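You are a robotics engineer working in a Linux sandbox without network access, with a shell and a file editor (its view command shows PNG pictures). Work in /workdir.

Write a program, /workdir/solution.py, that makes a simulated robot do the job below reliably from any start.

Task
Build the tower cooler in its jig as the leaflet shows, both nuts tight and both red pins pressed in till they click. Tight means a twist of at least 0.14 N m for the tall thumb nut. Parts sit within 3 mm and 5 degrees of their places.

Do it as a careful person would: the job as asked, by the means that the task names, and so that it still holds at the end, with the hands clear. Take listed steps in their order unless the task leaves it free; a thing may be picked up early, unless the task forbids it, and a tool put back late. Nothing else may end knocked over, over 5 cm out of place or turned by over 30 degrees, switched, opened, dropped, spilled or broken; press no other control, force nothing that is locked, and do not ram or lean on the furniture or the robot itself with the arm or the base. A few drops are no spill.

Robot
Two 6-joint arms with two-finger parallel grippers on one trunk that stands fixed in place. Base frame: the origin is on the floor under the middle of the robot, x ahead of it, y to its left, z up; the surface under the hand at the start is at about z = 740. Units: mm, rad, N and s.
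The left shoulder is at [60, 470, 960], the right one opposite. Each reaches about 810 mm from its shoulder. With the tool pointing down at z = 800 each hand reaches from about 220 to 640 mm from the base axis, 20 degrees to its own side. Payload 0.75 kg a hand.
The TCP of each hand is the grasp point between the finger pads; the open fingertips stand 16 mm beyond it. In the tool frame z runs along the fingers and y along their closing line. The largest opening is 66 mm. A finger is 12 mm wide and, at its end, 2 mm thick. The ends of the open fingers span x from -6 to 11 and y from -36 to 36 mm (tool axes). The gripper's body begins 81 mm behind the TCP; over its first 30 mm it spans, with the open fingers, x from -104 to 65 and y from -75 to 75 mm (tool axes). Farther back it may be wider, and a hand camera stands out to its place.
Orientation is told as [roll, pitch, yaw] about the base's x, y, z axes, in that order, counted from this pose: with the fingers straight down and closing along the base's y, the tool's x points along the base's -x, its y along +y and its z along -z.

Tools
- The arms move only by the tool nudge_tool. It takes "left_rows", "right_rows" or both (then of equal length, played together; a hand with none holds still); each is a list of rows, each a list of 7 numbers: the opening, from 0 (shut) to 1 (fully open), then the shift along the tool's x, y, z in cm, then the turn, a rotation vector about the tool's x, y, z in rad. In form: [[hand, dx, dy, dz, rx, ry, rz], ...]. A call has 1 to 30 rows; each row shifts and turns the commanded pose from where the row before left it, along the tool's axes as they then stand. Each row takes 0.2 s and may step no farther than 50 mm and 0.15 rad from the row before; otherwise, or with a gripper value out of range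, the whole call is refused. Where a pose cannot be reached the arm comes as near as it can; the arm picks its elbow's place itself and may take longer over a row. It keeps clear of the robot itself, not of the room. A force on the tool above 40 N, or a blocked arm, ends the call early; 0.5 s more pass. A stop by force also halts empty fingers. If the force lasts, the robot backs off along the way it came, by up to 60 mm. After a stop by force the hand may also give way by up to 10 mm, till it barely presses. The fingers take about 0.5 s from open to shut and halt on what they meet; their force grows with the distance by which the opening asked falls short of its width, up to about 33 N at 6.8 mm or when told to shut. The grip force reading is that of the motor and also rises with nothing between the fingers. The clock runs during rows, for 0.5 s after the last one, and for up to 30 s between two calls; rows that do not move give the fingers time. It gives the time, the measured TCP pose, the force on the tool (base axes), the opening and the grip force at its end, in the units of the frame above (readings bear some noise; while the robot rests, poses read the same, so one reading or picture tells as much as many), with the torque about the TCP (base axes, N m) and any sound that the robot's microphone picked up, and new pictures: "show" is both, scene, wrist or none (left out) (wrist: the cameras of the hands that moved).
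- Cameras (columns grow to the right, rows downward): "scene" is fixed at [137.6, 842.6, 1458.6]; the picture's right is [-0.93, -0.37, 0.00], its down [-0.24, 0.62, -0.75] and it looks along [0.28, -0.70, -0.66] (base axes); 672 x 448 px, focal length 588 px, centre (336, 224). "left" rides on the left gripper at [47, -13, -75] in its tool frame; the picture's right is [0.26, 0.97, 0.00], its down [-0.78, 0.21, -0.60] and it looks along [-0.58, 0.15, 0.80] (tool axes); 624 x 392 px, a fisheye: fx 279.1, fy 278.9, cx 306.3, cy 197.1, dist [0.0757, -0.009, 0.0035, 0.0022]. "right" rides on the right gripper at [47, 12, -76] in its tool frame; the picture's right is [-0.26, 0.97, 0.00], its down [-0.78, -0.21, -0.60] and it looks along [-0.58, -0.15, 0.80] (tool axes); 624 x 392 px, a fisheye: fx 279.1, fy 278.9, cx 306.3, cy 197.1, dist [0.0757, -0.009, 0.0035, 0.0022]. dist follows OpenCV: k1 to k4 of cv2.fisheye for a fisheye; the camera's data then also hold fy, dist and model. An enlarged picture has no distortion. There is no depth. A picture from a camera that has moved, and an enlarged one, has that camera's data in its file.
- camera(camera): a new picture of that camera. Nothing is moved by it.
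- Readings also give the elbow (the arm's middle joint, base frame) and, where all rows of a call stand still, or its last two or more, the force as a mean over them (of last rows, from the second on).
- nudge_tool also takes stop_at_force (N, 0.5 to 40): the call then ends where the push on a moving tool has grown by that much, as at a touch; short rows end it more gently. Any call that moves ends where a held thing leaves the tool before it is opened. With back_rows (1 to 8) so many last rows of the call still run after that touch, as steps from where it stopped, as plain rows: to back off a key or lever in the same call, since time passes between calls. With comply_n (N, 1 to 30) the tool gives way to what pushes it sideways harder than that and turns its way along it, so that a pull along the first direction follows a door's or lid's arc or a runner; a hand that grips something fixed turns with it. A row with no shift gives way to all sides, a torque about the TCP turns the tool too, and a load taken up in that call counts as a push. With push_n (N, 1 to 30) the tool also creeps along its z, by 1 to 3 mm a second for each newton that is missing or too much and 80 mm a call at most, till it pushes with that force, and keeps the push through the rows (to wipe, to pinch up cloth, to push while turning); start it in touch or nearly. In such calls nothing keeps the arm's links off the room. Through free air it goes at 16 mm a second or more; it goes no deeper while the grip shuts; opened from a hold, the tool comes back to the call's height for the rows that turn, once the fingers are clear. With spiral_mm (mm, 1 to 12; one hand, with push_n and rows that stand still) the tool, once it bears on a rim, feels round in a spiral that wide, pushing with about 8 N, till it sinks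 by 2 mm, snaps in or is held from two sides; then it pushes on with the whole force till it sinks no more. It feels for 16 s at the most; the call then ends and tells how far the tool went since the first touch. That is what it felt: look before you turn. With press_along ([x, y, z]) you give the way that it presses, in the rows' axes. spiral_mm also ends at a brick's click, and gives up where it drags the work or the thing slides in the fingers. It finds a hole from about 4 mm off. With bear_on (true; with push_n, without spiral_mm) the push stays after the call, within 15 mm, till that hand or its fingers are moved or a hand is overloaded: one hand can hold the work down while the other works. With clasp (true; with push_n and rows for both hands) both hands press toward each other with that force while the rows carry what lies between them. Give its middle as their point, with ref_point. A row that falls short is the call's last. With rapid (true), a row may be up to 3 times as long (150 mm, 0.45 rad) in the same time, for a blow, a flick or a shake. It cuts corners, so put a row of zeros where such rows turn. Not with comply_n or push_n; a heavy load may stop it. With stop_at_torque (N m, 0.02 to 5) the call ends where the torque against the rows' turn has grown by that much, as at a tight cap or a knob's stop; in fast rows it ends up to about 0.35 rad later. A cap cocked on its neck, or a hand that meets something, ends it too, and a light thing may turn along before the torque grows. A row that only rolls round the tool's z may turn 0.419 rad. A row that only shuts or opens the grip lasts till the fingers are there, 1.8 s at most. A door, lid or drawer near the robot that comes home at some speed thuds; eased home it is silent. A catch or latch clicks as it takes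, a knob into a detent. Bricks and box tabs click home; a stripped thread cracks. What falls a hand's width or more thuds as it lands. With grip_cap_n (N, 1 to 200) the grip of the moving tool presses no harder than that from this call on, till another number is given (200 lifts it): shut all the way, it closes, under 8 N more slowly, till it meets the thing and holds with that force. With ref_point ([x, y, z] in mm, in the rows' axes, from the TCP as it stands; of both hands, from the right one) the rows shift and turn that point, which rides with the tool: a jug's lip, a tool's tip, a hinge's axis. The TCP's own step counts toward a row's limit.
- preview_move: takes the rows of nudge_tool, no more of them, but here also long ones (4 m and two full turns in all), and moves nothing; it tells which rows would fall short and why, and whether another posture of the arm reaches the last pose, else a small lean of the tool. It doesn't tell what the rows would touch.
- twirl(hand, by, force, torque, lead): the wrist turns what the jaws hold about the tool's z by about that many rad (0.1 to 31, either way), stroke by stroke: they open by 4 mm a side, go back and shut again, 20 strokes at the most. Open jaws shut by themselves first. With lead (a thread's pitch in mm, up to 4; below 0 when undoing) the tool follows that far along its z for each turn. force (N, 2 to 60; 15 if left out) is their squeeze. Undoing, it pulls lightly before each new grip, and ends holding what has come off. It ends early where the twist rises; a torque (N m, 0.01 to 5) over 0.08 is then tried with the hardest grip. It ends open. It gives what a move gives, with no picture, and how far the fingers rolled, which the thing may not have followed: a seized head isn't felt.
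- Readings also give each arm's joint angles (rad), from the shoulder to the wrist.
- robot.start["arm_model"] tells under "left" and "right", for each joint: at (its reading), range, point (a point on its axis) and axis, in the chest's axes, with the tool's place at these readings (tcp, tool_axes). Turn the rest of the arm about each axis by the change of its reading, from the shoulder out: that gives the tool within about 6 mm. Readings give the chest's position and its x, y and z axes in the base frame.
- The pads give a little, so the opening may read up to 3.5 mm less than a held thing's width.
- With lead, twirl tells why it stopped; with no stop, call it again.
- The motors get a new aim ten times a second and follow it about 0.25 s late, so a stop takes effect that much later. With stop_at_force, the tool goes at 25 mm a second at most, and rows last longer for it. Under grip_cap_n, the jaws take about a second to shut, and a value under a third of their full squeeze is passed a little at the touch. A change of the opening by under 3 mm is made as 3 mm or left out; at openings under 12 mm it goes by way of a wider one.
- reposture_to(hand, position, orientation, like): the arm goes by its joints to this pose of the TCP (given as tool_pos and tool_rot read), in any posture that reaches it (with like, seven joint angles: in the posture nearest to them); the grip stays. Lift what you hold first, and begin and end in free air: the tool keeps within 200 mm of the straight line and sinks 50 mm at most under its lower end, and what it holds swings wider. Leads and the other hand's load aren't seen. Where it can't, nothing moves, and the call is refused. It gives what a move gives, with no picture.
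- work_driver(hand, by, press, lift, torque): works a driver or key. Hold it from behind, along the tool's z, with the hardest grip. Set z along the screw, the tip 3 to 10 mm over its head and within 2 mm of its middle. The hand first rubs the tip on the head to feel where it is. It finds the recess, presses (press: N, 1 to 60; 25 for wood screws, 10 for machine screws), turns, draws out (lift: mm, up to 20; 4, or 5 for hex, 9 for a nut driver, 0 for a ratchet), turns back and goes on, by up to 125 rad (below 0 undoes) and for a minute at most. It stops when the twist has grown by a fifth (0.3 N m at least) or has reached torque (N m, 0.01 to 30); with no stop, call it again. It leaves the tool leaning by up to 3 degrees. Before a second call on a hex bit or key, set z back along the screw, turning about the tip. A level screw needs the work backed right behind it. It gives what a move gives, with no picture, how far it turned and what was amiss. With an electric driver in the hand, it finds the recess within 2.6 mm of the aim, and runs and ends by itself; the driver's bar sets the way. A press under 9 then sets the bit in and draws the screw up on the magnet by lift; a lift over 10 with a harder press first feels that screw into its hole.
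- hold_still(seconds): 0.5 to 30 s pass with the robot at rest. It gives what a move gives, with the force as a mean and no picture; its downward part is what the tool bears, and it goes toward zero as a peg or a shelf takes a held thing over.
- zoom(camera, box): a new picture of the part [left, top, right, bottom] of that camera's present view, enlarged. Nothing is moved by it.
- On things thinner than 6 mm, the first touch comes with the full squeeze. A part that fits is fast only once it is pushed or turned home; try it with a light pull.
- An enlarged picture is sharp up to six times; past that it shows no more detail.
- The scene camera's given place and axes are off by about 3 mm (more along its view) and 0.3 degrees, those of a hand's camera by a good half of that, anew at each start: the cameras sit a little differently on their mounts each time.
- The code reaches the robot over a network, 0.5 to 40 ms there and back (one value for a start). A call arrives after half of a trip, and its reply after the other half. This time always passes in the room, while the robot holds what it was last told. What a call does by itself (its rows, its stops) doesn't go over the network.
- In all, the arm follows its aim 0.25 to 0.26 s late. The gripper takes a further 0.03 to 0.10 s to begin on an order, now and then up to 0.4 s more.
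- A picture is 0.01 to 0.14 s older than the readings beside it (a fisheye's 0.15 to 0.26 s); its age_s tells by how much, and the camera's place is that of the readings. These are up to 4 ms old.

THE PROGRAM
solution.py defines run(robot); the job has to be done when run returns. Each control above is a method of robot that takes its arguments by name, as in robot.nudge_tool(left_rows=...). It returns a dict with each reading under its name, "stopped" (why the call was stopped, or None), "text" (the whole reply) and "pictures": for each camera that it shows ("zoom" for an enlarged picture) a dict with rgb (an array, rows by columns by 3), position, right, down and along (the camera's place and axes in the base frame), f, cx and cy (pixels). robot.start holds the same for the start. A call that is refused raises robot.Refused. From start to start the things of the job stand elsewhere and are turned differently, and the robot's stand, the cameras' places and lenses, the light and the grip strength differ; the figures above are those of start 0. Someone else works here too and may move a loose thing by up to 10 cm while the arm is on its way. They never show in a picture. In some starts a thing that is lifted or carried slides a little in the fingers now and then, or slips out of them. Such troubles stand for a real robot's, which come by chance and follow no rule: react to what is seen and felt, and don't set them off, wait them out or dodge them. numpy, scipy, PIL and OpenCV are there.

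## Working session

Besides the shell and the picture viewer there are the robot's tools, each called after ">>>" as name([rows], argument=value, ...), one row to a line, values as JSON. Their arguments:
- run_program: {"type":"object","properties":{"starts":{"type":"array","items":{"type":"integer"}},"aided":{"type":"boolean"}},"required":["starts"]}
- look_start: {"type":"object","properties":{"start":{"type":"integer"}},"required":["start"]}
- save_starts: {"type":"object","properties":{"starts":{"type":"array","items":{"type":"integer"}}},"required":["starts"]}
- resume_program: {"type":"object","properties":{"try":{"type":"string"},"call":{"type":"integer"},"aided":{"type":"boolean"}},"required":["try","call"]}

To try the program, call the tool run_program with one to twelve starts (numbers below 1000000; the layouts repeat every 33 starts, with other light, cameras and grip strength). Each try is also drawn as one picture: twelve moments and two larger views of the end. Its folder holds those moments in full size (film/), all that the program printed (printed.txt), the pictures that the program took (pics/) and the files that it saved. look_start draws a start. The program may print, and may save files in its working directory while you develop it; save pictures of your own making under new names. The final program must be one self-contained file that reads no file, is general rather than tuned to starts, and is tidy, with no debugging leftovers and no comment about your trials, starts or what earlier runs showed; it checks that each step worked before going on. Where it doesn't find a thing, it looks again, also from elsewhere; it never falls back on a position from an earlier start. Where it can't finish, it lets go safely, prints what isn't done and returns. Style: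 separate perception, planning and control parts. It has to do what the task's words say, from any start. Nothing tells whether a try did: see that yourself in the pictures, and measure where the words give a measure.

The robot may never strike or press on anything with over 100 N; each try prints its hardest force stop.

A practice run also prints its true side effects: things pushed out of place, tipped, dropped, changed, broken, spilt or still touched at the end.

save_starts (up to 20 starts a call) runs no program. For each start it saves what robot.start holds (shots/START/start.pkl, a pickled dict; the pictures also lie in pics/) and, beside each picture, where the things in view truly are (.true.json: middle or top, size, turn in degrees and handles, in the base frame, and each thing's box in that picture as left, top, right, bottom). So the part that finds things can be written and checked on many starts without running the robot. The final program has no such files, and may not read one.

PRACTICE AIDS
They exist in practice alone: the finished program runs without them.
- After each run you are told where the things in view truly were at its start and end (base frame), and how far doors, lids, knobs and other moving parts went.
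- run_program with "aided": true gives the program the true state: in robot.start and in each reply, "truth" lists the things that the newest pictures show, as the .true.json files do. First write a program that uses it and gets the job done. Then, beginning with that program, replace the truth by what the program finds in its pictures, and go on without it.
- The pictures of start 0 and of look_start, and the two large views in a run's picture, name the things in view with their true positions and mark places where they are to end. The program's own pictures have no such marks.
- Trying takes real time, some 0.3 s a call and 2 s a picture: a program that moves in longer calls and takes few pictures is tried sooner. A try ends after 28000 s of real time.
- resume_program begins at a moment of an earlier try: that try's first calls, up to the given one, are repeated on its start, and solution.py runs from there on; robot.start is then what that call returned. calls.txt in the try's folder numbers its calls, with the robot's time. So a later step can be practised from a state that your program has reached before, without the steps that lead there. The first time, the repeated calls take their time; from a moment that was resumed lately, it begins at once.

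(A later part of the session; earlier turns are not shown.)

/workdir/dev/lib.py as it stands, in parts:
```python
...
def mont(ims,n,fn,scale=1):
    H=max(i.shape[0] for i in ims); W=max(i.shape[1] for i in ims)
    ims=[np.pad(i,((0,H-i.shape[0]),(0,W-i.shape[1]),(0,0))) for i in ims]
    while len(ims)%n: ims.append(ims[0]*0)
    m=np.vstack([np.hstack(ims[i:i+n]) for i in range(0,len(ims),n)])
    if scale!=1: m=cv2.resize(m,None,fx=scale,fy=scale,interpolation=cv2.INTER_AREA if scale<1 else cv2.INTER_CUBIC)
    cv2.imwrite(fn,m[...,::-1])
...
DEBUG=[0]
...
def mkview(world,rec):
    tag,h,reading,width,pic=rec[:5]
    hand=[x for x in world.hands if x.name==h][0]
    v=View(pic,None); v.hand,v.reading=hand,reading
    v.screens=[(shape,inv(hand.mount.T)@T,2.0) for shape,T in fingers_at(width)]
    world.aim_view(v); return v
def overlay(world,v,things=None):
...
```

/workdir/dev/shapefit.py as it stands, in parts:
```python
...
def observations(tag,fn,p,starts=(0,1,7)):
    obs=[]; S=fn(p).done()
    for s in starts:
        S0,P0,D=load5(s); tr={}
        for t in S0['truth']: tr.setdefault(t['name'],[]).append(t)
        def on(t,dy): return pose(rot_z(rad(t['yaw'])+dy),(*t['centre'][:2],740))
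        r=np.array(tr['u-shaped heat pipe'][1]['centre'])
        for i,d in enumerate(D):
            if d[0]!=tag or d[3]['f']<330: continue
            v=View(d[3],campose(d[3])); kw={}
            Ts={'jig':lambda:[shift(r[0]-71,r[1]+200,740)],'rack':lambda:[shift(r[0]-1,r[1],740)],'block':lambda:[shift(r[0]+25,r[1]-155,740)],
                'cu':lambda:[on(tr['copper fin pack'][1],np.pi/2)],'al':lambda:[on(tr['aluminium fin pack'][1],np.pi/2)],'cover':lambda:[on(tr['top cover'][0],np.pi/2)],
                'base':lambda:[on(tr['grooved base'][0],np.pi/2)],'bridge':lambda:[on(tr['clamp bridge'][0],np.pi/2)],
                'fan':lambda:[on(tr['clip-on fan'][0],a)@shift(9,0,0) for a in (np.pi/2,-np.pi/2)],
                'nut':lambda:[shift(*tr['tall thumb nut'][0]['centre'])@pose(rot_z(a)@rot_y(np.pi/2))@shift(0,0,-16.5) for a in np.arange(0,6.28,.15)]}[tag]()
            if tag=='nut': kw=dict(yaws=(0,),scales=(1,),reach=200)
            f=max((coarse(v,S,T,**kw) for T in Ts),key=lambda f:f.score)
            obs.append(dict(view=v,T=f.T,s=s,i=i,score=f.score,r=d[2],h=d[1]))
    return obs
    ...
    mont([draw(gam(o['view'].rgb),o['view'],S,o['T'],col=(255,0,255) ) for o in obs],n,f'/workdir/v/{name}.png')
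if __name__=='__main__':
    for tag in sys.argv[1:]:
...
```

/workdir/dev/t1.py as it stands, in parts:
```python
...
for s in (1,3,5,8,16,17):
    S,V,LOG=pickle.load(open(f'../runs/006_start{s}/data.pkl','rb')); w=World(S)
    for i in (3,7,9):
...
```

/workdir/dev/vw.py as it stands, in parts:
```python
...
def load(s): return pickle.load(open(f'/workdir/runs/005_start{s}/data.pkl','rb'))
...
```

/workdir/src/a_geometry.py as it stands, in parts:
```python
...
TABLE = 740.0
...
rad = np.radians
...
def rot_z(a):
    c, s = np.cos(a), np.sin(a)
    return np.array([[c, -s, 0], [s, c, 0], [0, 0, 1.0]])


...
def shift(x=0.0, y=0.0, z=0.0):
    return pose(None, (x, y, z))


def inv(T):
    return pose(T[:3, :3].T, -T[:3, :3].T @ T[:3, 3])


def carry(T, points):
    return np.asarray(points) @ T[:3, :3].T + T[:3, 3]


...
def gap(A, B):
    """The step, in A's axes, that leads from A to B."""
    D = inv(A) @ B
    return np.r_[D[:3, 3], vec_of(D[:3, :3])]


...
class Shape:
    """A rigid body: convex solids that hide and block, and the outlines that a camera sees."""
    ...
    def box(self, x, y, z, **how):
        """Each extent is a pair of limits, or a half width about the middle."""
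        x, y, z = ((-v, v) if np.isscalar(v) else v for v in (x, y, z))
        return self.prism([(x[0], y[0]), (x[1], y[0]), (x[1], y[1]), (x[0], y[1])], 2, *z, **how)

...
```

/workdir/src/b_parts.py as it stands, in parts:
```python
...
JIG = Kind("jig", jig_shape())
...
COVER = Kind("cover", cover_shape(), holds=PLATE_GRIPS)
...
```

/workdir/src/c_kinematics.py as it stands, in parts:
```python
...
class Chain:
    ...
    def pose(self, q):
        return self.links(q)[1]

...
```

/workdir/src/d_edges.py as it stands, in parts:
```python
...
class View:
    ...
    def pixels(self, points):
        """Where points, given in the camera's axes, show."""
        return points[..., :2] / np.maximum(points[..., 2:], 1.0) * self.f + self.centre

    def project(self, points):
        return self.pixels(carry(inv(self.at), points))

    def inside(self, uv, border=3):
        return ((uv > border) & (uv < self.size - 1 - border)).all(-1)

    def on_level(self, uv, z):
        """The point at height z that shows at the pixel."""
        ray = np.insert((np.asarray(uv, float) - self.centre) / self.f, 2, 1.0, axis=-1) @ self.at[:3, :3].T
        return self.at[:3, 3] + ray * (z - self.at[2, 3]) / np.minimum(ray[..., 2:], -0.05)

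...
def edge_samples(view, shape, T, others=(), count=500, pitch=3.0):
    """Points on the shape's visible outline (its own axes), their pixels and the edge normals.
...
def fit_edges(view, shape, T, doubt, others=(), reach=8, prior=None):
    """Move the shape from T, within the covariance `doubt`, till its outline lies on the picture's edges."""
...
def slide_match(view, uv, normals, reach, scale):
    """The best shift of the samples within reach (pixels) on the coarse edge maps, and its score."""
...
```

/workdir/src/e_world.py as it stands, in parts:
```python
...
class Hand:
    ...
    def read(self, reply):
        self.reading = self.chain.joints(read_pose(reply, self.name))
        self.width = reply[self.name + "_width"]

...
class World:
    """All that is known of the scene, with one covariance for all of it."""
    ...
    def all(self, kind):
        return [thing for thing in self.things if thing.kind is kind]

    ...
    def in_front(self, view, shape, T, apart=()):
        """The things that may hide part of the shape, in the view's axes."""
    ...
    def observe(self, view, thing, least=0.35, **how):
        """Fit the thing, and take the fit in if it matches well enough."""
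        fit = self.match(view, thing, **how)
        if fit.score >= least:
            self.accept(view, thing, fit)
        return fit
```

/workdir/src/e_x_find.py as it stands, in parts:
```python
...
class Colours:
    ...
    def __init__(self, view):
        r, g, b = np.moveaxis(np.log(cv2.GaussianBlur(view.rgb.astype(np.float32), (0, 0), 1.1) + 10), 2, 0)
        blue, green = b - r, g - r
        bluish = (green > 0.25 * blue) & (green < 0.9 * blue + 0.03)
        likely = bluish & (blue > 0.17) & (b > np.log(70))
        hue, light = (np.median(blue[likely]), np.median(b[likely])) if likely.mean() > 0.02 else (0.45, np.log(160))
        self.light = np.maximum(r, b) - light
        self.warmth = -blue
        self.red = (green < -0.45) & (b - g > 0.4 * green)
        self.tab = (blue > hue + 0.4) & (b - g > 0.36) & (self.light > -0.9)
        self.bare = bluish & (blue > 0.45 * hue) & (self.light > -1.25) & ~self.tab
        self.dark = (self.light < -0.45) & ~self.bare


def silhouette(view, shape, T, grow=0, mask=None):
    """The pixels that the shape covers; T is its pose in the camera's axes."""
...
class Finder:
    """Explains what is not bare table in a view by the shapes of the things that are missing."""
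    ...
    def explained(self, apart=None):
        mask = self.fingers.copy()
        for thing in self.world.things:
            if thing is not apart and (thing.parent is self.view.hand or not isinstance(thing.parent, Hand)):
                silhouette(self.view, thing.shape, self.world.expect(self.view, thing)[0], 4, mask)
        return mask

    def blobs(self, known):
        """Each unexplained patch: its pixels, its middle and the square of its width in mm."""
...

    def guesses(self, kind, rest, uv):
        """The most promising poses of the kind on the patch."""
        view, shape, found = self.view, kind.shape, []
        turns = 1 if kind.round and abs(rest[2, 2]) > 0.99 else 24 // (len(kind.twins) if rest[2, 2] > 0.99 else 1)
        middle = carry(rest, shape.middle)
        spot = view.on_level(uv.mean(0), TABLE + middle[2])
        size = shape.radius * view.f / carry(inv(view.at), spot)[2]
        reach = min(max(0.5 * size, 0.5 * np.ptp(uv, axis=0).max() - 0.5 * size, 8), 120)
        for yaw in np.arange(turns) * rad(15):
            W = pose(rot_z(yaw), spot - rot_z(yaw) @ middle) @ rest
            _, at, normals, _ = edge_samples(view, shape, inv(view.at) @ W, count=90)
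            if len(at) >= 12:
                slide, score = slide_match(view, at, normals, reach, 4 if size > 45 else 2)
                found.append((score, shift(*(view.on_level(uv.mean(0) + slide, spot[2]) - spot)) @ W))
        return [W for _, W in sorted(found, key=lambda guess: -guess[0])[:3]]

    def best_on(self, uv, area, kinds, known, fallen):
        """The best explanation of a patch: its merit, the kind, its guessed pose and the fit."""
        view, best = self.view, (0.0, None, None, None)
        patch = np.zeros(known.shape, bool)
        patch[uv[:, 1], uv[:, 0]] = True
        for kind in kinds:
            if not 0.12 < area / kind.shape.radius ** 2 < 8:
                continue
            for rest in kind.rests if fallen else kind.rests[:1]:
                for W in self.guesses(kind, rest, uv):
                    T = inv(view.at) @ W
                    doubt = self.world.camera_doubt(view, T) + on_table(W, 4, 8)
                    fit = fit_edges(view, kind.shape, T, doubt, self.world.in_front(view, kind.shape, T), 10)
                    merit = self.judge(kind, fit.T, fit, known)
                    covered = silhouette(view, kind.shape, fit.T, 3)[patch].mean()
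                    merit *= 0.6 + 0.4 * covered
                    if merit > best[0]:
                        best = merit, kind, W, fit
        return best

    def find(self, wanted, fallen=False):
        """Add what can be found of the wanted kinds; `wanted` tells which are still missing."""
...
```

View /workdir/v/a.png

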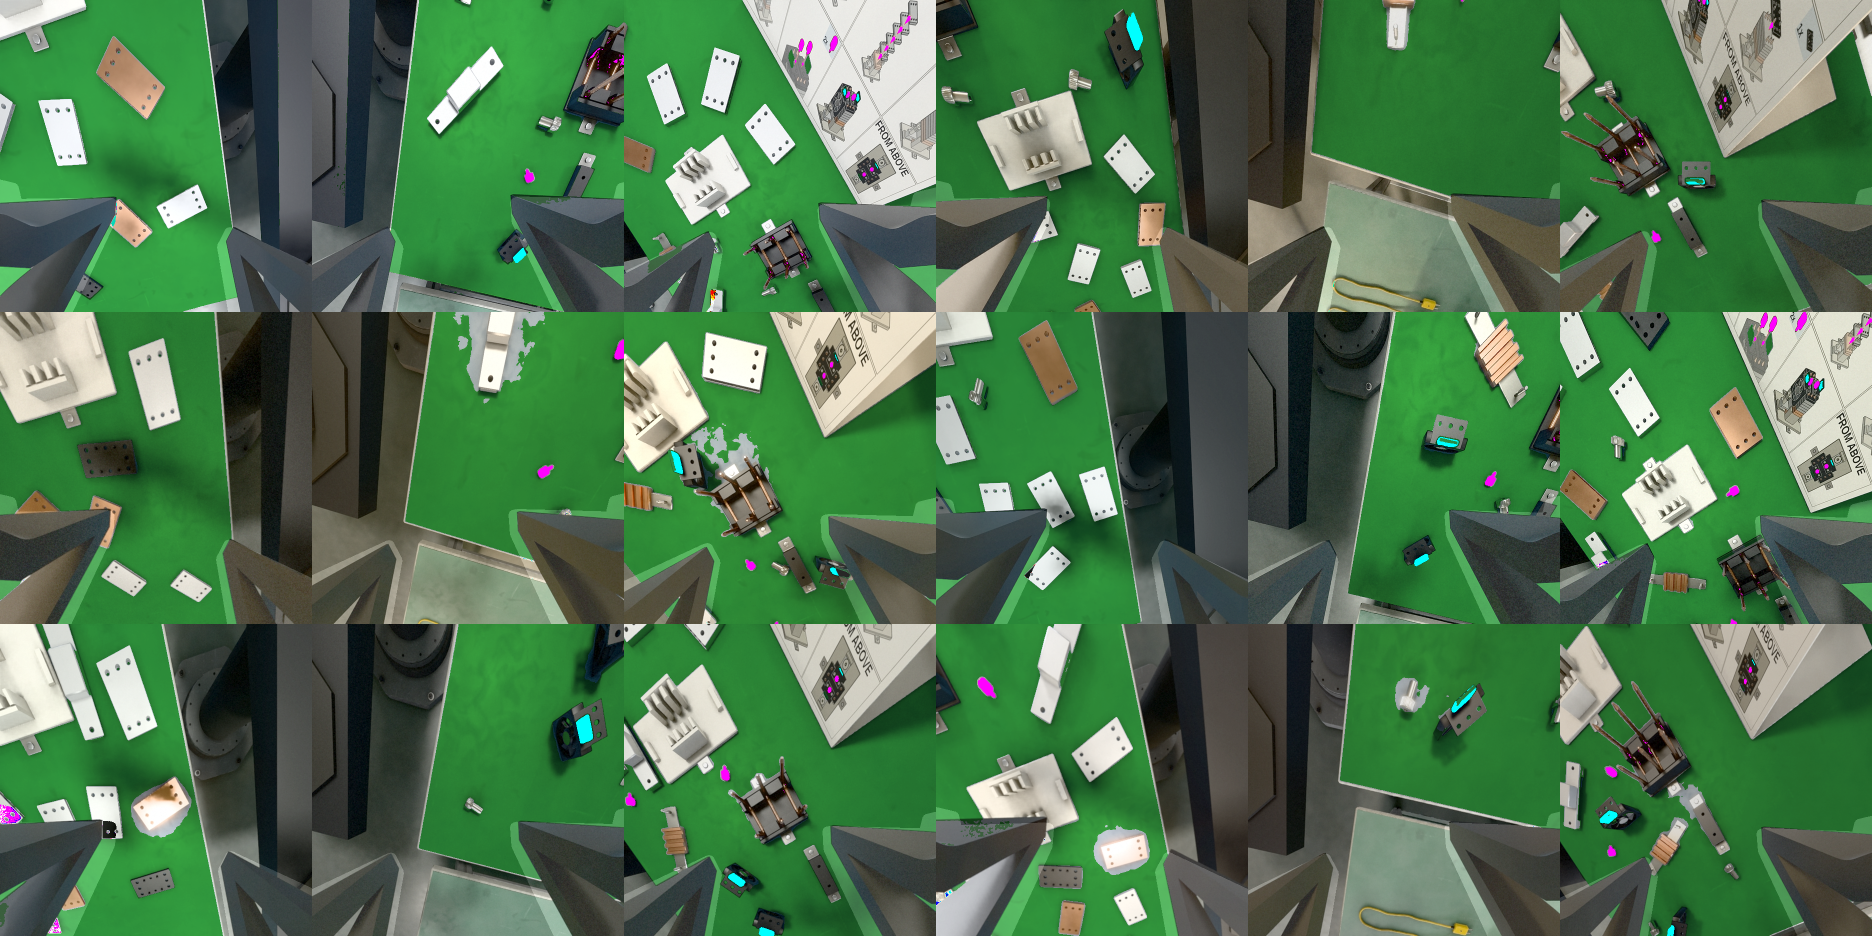

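```bash
cd /workdir/dev && sed -i 's/(blue > 0.45 \* hue)/(blue > 0.36 * hue)/' ../src/e_x_find.py && cat > t2.py <<'E'
from lib import *
import json
def calibrated(s,verbose=False):
    S,V,LOG=pickle.load(open(f'../runs/006_start{s}/data.pkl','rb')); w=World(S)
    for i in (4,5,6,11,12,13):
        v=mkview(w,V[i]); t=time.time()
        if not w.all(JIG): Finder(w,v).find(lambda:[] if w.all(JIG) else [JIG]); sc=0
        else: sc=w.observe(v,w.all(JIG)[0]).score
        j=w.all(JIG)[0]
        if verbose: print(s,i,'%.2f'%sc,j.T[:3,3],'%.2f'%np.degrees(np.arctan2(j.T[1,0],j.T[0,0])),np.degrees(v.hand.offset.value),gap(v.hand.given_mount,v.hand.mount.T)[:3],np.sqrt(np.diag(w.P)[j.slot])[:2],'%.2fs'%(time.time()-t))
    return S,V,w
def truth(s): return json.load(open(f'../shots/{s}/pics/000_scene.true.json'))['things']
if __name__=='__main__':
  st={}
  for s in (1,3,5,8,16,17):
    S,V,w=calibrated(s,s in(1,8,16))
    for rec in V:
        v=mkview(w,rec); f=Finder(w,v)
        for t in truth(s):
            if t['size'][:2]==[90,50]:
                T=inv(v.at)@pose(rot_z(rad(t['yaw']+90)),t['centre'][:2]+[740])
                if v.inside(v.pixels(carry(T,COVER.shape.corners))).all() and T[2,3]>0:
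                    m=silhouette(v,Shape().box(20,40,(7,8)),T)>0
                    if (f.fingers[m]>0).any(): continue
                    c=f.colours; st.setdefault(t['name'],[]).append((np.median(c.warmth[m]),np.median(c.light[m]),np.median(v.rgb[m][:,0]),np.percentile(c.warmth[m],90)))
  for k,x in st.items():
    x=np.array(x); print(k,len(x)); print(np.percentile(x,[0,3,10,50,90,97,100],axis=0).T)
  x=np.array(st['copper fin pack']); print(x[x[:,0]<.5])
E
python3 t2.py
```

```text
1 4 0.00 [460.77 -99.7  740.  ] 0.53 [ 0.    0.05  0.03 -0.1   0.15 -0.09] [-0.   -0.01  0.04] [6.35 7.68] 0.14s
1 5 0.70 [462.82 -96.27 740.  ] 1.33 [-0.    0.07  0.01 -0.44  0.27  0.47] [-1.2  -0.21 -0.07] [6.05 6.65] 0.03s
1 6 0.76 [461.07 -99.73 740.  ] -0.03 [-0.01  0.08 -0.01 -0.02 -0.08 -0.99] [-1.16  0.03 -0.01] [5.32 4.04] 0.04s
1 11 0.72 [460.82 -99.07 740.  ] -0.03 [-0.86 -0.25 -0.11  2.62  0.09  0.85] [ 0.78  0.52 -0.09] [2.38 2.01] 0.03s
1 12 0.73 [461.05 -98.81 740.  ] 0.08 [-0.98 -0.19 -0.13  2.97  0.03  0.82] [0.76 0.68 0.05] [1.96 1.7 ] 0.04s
1 13 0.73 [460.83 -98.88 740.  ] 0.12 [-1.   -0.19 -0.12  2.9   0.09  0.77] [ 0.63  0.51 -0.08] [1.8  1.58] 0.04sTraceback (most recent call last):
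  File "/workdir/dev/t2.py", line 16, in <module>
    S,V,w=calibrated(s,s in(1,8,16))
          ~~~~~~~~~~^^^^^^^^^^^^^^^^
  File "/workdir/dev/t2.py", line 9, in calibrated
    j=w.all(JIG)[0]
      ~~~~~~~~~~^^^
IndexError: list index out of range
```

```bash
cd /workdir/dev && cat > t1.py <<'E'
from lib import *
DEBUG[0]=1; ims=[]
for s in (3,5,8,16,17):
    S,V,LOG=pickle.load(open(f'../runs/006_start{s}/data.pkl','rb'))
    for i in (4,11):
        w=World(S); v=mkview(w,V[i]); f=Finder(w,v); print(s,i,[(uv.mean(0).round(),round(a)) for uv,a in f.blobs(f.explained())][:3],JIG.shape.radius**2)
        f.find(lambda:[] if w.all(JIG) else [JIG]); ims.append(overlay(w,v))
mont(ims,5,'../v/a.png',.5)
E
python3 t1.py
```

```text
3 4 [(array([333., 303.]), 18523), (array([ 66., 352.]), 1183), (array([567., 495.]), 719)] 9942.26
blob [333. 303.] 18523 jig 0.77 0.78 [420.  98.]
3 11 [(array([301., 323.]), 19123), (array([ 30., 282.]), 1789), (array([370.,  21.]), 868)] 9942.26
blob [301. 323.] 19123 jig 0.75 0.76 [408. 103.]
5 4 [(array([302., 347.]), 17386), (array([560., 353.]), 3623), (array([421.,  57.]), 2817)] 9942.26
blob [302. 347.] 17386 jig 0.71 0.71 [451.   1.]
5 11 [(array([252., 257.]), 22498), (array([207., 555.]), 3162), (array([420., 522.]), 2603)] 9942.26
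blob [252. 257.] 22498 jig 0.69 0.75 [450.  18.]
8 4 [(array([309., 200.]), 9694), (array([269., 456.]), 7288), (array([468., 524.]), 3405)] 9942.26
blob [269. 456.] 7288 jig 0.22 0.3 [ 514. -320.]
8 11 [(array([314., 317.]), 17242), (array([ 37., 438.]), 2048), (array([125.,  44.]), 1457)] 9942.26
blob [314. 317.] 17242 jig 0.76 0.76 [ 507. -153.]
16 4 [(array([309., 368.]), 23206), (array([95., 95.]), 1282), (array([606., 207.]), 515)] 9942.26
blob [309. 368.] 23206 jig 0.37 0.41 [503.  -2.]
16 11 [(array([257., 349.]), 25374), (array([35., 97.]), 767), (array([418.,  26.]), 614)] 9942.26
blob [257. 349.] 25374 jig 0.69 0.76 [505.  -2.]
17 4 [(array([325., 306.]), 18858), (array([226., 589.]), 1395), (array([582., 119.]), 1274)] 9942.26
blob [325. 306.] 18858 jig 0.69 0.69 [467. 146.]
17 11 [(array([318., 275.]), 14307), (array([248., 584.]), 4471), (array([264., 518.]), 2831)] 9942.26
blob [248. 584.] 4471 jig 0.16 0.23 [747. 250.]
```

View /workdir/v/a.png

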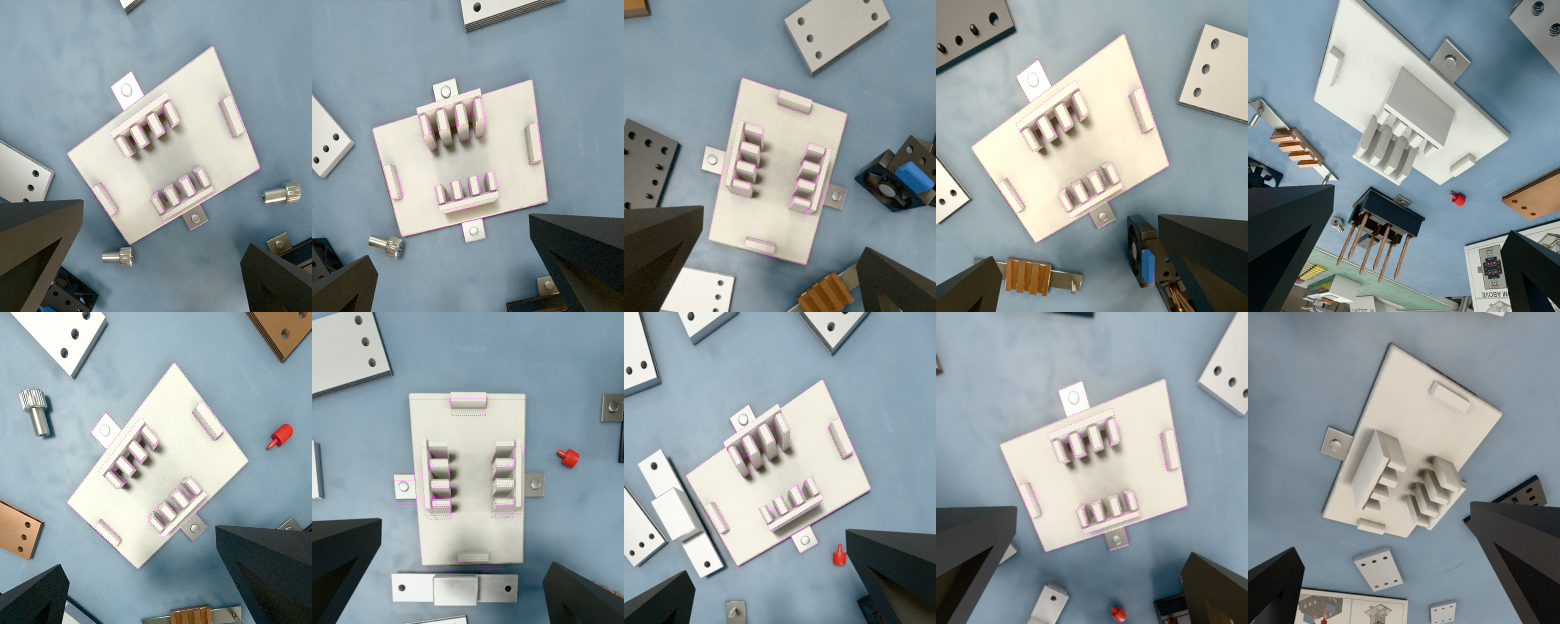

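```bash
cd /workdir && python3 - <<'E'
p='/workdir/src/e_x_find.py'; s=open(p).read()
a=s.index('    def guesses('); b=s.index('    def best_on')
s=s[:a]+'''    def slid(self, shape, rest, spot, yaw, reach):
        """Slide the shape, turned by yaw, over the table; `reach` counts in the shape's radii."""
        view = self.view
        size = shape.radius * view.f / max(carry(inv(view.at), spot)[2], 50)
        W = pose(rot_z(yaw), spot - rot_z(yaw) @ carry(rest, shape.middle)) @ rest
        _, at, normals, _ = edge_samples(view, shape, inv(view.at) @ W, count=90)
        if len(at) < 12:
            return -1.0, spot, yaw, W
        slide, score = slide_match(view, at, normals, np.clip(reach * size, 6, 140), 2 if size < 45 else 4 if size < 120 else 8)
        moved = view.on_level(view.project(spot) + slide, spot[2])
        return score, moved, yaw, shift(*(moved - spot)) @ W

    def guesses(self, kind, rest, uv):
        """The most promising poses of the kind on the patch."""
        shape, upright = kind.shape, abs(rest[2, 2]) > 0.99
        turns = 1 if kind.round and upright else 24 // len(kind.twins) if upright else 24
        points = self.view.on_level(uv[::7], TABLE + carry(rest, shape.middle)[2])
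        spot = (np.percentile(points, 10, axis=0) + np.percentile(points, 90, axis=0)) / 2
        reach = max(0.45, 0.5 * np.ptp(points, axis=0).max() / shape.radius - 0.5)
        coarse = [self.slid(shape, rest, spot, rad(15) * k, reach) for k in range(turns)]
        fine = [max((self.slid(shape, rest, at, yaw + rad(more), 0.15) for more in (-5, 0, 5)), key=lambda g: g[0])
                for _, at, yaw, _ in sorted(coarse, key=lambda g: -g[0])[:4]]
        fine.sort(key=lambda g: -g[0])
        return [W for score, _, _, W in fine[:3] if score > max(0.75 * fine[0][0], 0)]

'''+s[b:]
s=s.replace('''                    fit = fit_edges(view, kind.shape, T, doubt, self.world.in_front(view, kind.shape, T), 10)
''','''                    others = self.world.in_front(view, kind.shape, T)
                    fit = fit_edges(view, kind.shape, T, doubt, others, max(6, 0.15 * kind.shape.radius * view.f / T[2, 3]))
''')
open(p,'w').write(s)
E
cd dev; python3 t1.py | grep blob
```

```text
blob [333. 303.] 18523 jig 0.78 0.79 [421.  97.]
blob [301. 323.] 19123 jig 0.75 0.76 [404. 104.]
blob [302. 347.] 17386 jig 0.69 0.69 [448.   1.]
blob [252. 257.] 22498 jig 0.69 0.74 [449.  15.]
blob [309. 200.] 9694 jig 0.27 0.27 [ 492. -124.]
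blob [468. 524.] 3405 jig 0.31 0.31 [ 724. -267.]
blob [314. 317.] 17242 jig 0.76 0.76 [ 507. -150.]
blob [309. 368.] 23206 jig 0.64 0.68 [507.  -3.]
blob [257. 349.] 25374 jig 0.69 0.77 [511.  -2.]
blob [325. 306.] 18858 jig 0.69 0.69 [469. 144.]
blob [318. 275.] 14307 jig 0.68 0.68 [460. 149.]
```

```bash
cd /workdir/dev && python3 - <<'E'
s=open('t2.py').read()
s=s.replace("for i in (4,5,6,11,12,13):","for i in (11,12,13,5,6,4):")
open('t2.py','w').write(s)
E
python3 t2.py
```

```text
1 11 0.00 [454.11 -91.33 740.  ] 1.10 [-0.02 -0.21 -0.13  2.82  0.1   0.52] [-0.01  0.1  -0.2 ] [5.65 4.61] 0.12s
1 12 0.73 [453.55 -91.   740.  ] 1.77 [-0.01 -0.18 -0.14  3.15  0.08  0.08] [ 0.51  0.37 -0.09] [4.07 4.06] 0.05s
1 13 0.72 [454.05 -91.51 740.  ] 1.48 [-0.01 -0.18 -0.15  2.98  0.1   0.39] [ 0.57  0.48 -0.05] [3.61 3.85] 0.05s
1 5 0.68 [458.69 -96.18 740.  ] 0.83 [ 0.28 -0.05  0.12 -0.24  0.32 -0.14] [ 0.24 -0.38 -0.49] [2.26 2.33] 0.04s
1 6 0.76 [460.55 -98.55 740.  ] -0.03 [-0.02 -0.02  0.2  -0.09 -0.1  -1.18] [-0.9   0.39 -0.29] [1.82 1.66] 0.03s
1 4 0.71 [460.75 -98.71 740.  ] 0.14 [ 0.   -0.    0.14 -0.09 -0.03 -0.8 ] [-1.19  0.31 -0.07] [1.79 1.58] 0.05s
8 11 0.00 [ 510.46 -151.11  740.  ] 2.07 [ 0.   -0.28 -0.17 -0.13 -0.09 -0.03] [-0.02  0.13 -0.27] [4.57 5.38] 0.12s
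8 12 0.77 [ 513.33 -151.7   740.  ] 0.49 [ 0.02 -0.22 -0.22 -0.59 -0.3   1.74] [-0.19 -0.62 -0.68] [3.42 4.52] 0.03s
8 13 0.76 [ 513.39 -151.84  740.  ] 0.20 [-0.   -0.23 -0.18 -0.66 -0.45  2.01] [-0.54 -0.68 -0.81] [3.18 4.33] 0.05s
8 5 0.28 [ 513.39 -151.84  740.  ] 0.20 [0. 0. 0. 0. 0. 0.] [0. 0. 0.] [3.18 4.33] 0.03s
8 6 0.29 [ 513.39 -151.84  740.  ] 0.20 [0. 0. 0. 0. 0. 0.] [0. 0. 0.] [3.18 4.33] 0.03s
8 4 0.31 [ 513.39 -151.84  740.  ] 0.20 [0. 0. 0. 0. 0. 0.] [0. 0. 0.] [3.18 4.33] 0.03s
16 11 0.00 [514.13  -4.13 740.  ] 1.39 [ 0.    0.12  0.06 -0.76 -0.52 -0.38] [ 0.01 -0.03  0.13] [7.96 5.35] 0.12s
16 12 0.76 [522.7   -7.48 740.  ] -1.36 [-0.08  0.15  0.13 -1.62 -1.5   2.41] [ 0.56  0.07 -0.04] [5.8  4.51] 0.04s
16 13 0.69 [517.95  -5.76 740.  ] 0.16 [-0.16  0.17  0.18 -1.19 -1.18  0.86] [-0.66 -0.35  0.09] [4.3 4.2] 0.03s
16 5 0.39 [516.85  -5.05 740.  ] 0.36 [-0.21 -0.5  -0.28 -1.53 -0.13 -0.52] [ 0.13  0.45 -0.21] [2.53 2.45] 0.04s
16 6 0.38 [516.21  -3.74 740.  ] 0.50 [ 0.11 -0.52 -0.34 -1.37  0.11 -0.29] [2.73 0.61 0.78] [1.94 1.89] 0.03s
16 4 0.27 [516.21  -3.74 740.  ] 0.50 [ 0.11 -0.52 -0.34 -1.37  0.11 -0.29] [2.73 0.61 0.78] [1.94 1.89] 0.04s
top cover 11
[[ -0.39  -0.29  -0.06   0.13   0.3    0.33   0.34]
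 [ -1.49  -1.37  -1.1   -1.06  -0.69  -0.21  -0.01]
 [ 24.    29.4   42.    53.    97.   104.7  108.  ]
 [ -0.06  -0.06  -0.05   0.15   0.35   0.46   0.51]]
aluminium fin pack 49
[[ -0.41  -0.39  -0.31   0.02   0.09   0.11   0.18]
 [ -0.03   0.02   0.05   0.25   0.45   0.5    0.53]
 [106.   111.88 120.2  213.   249.8  255.   255.  ]
 [ -0.04  -0.04  -0.03   0.03   0.1    0.12   0.19]]
copper fin pack 14
[[ -0.45  -0.45  -0.29   0.54   0.79   0.8    0.8 ]
 [ -0.25  -0.23  -0.17   0.16   0.44   0.5    0.53]
 [101.   101.39 112.2  181.5  255.   255.   255.  ]
 [  0.19   0.2    0.28   0.75   0.87   0.89   0.91]]
[[  0.42   0.53 254.     0.68]
 [ -0.45   0.02 102.     0.42]
 [ -0.45   0.02 101.     0.47]
 [  0.11   0.41 255.     0.23]
 [  0.39   0.41 243.     0.74]
 [  0.11   0.38 255.     0.87]
 [  0.07   0.45 255.     0.19]]
```

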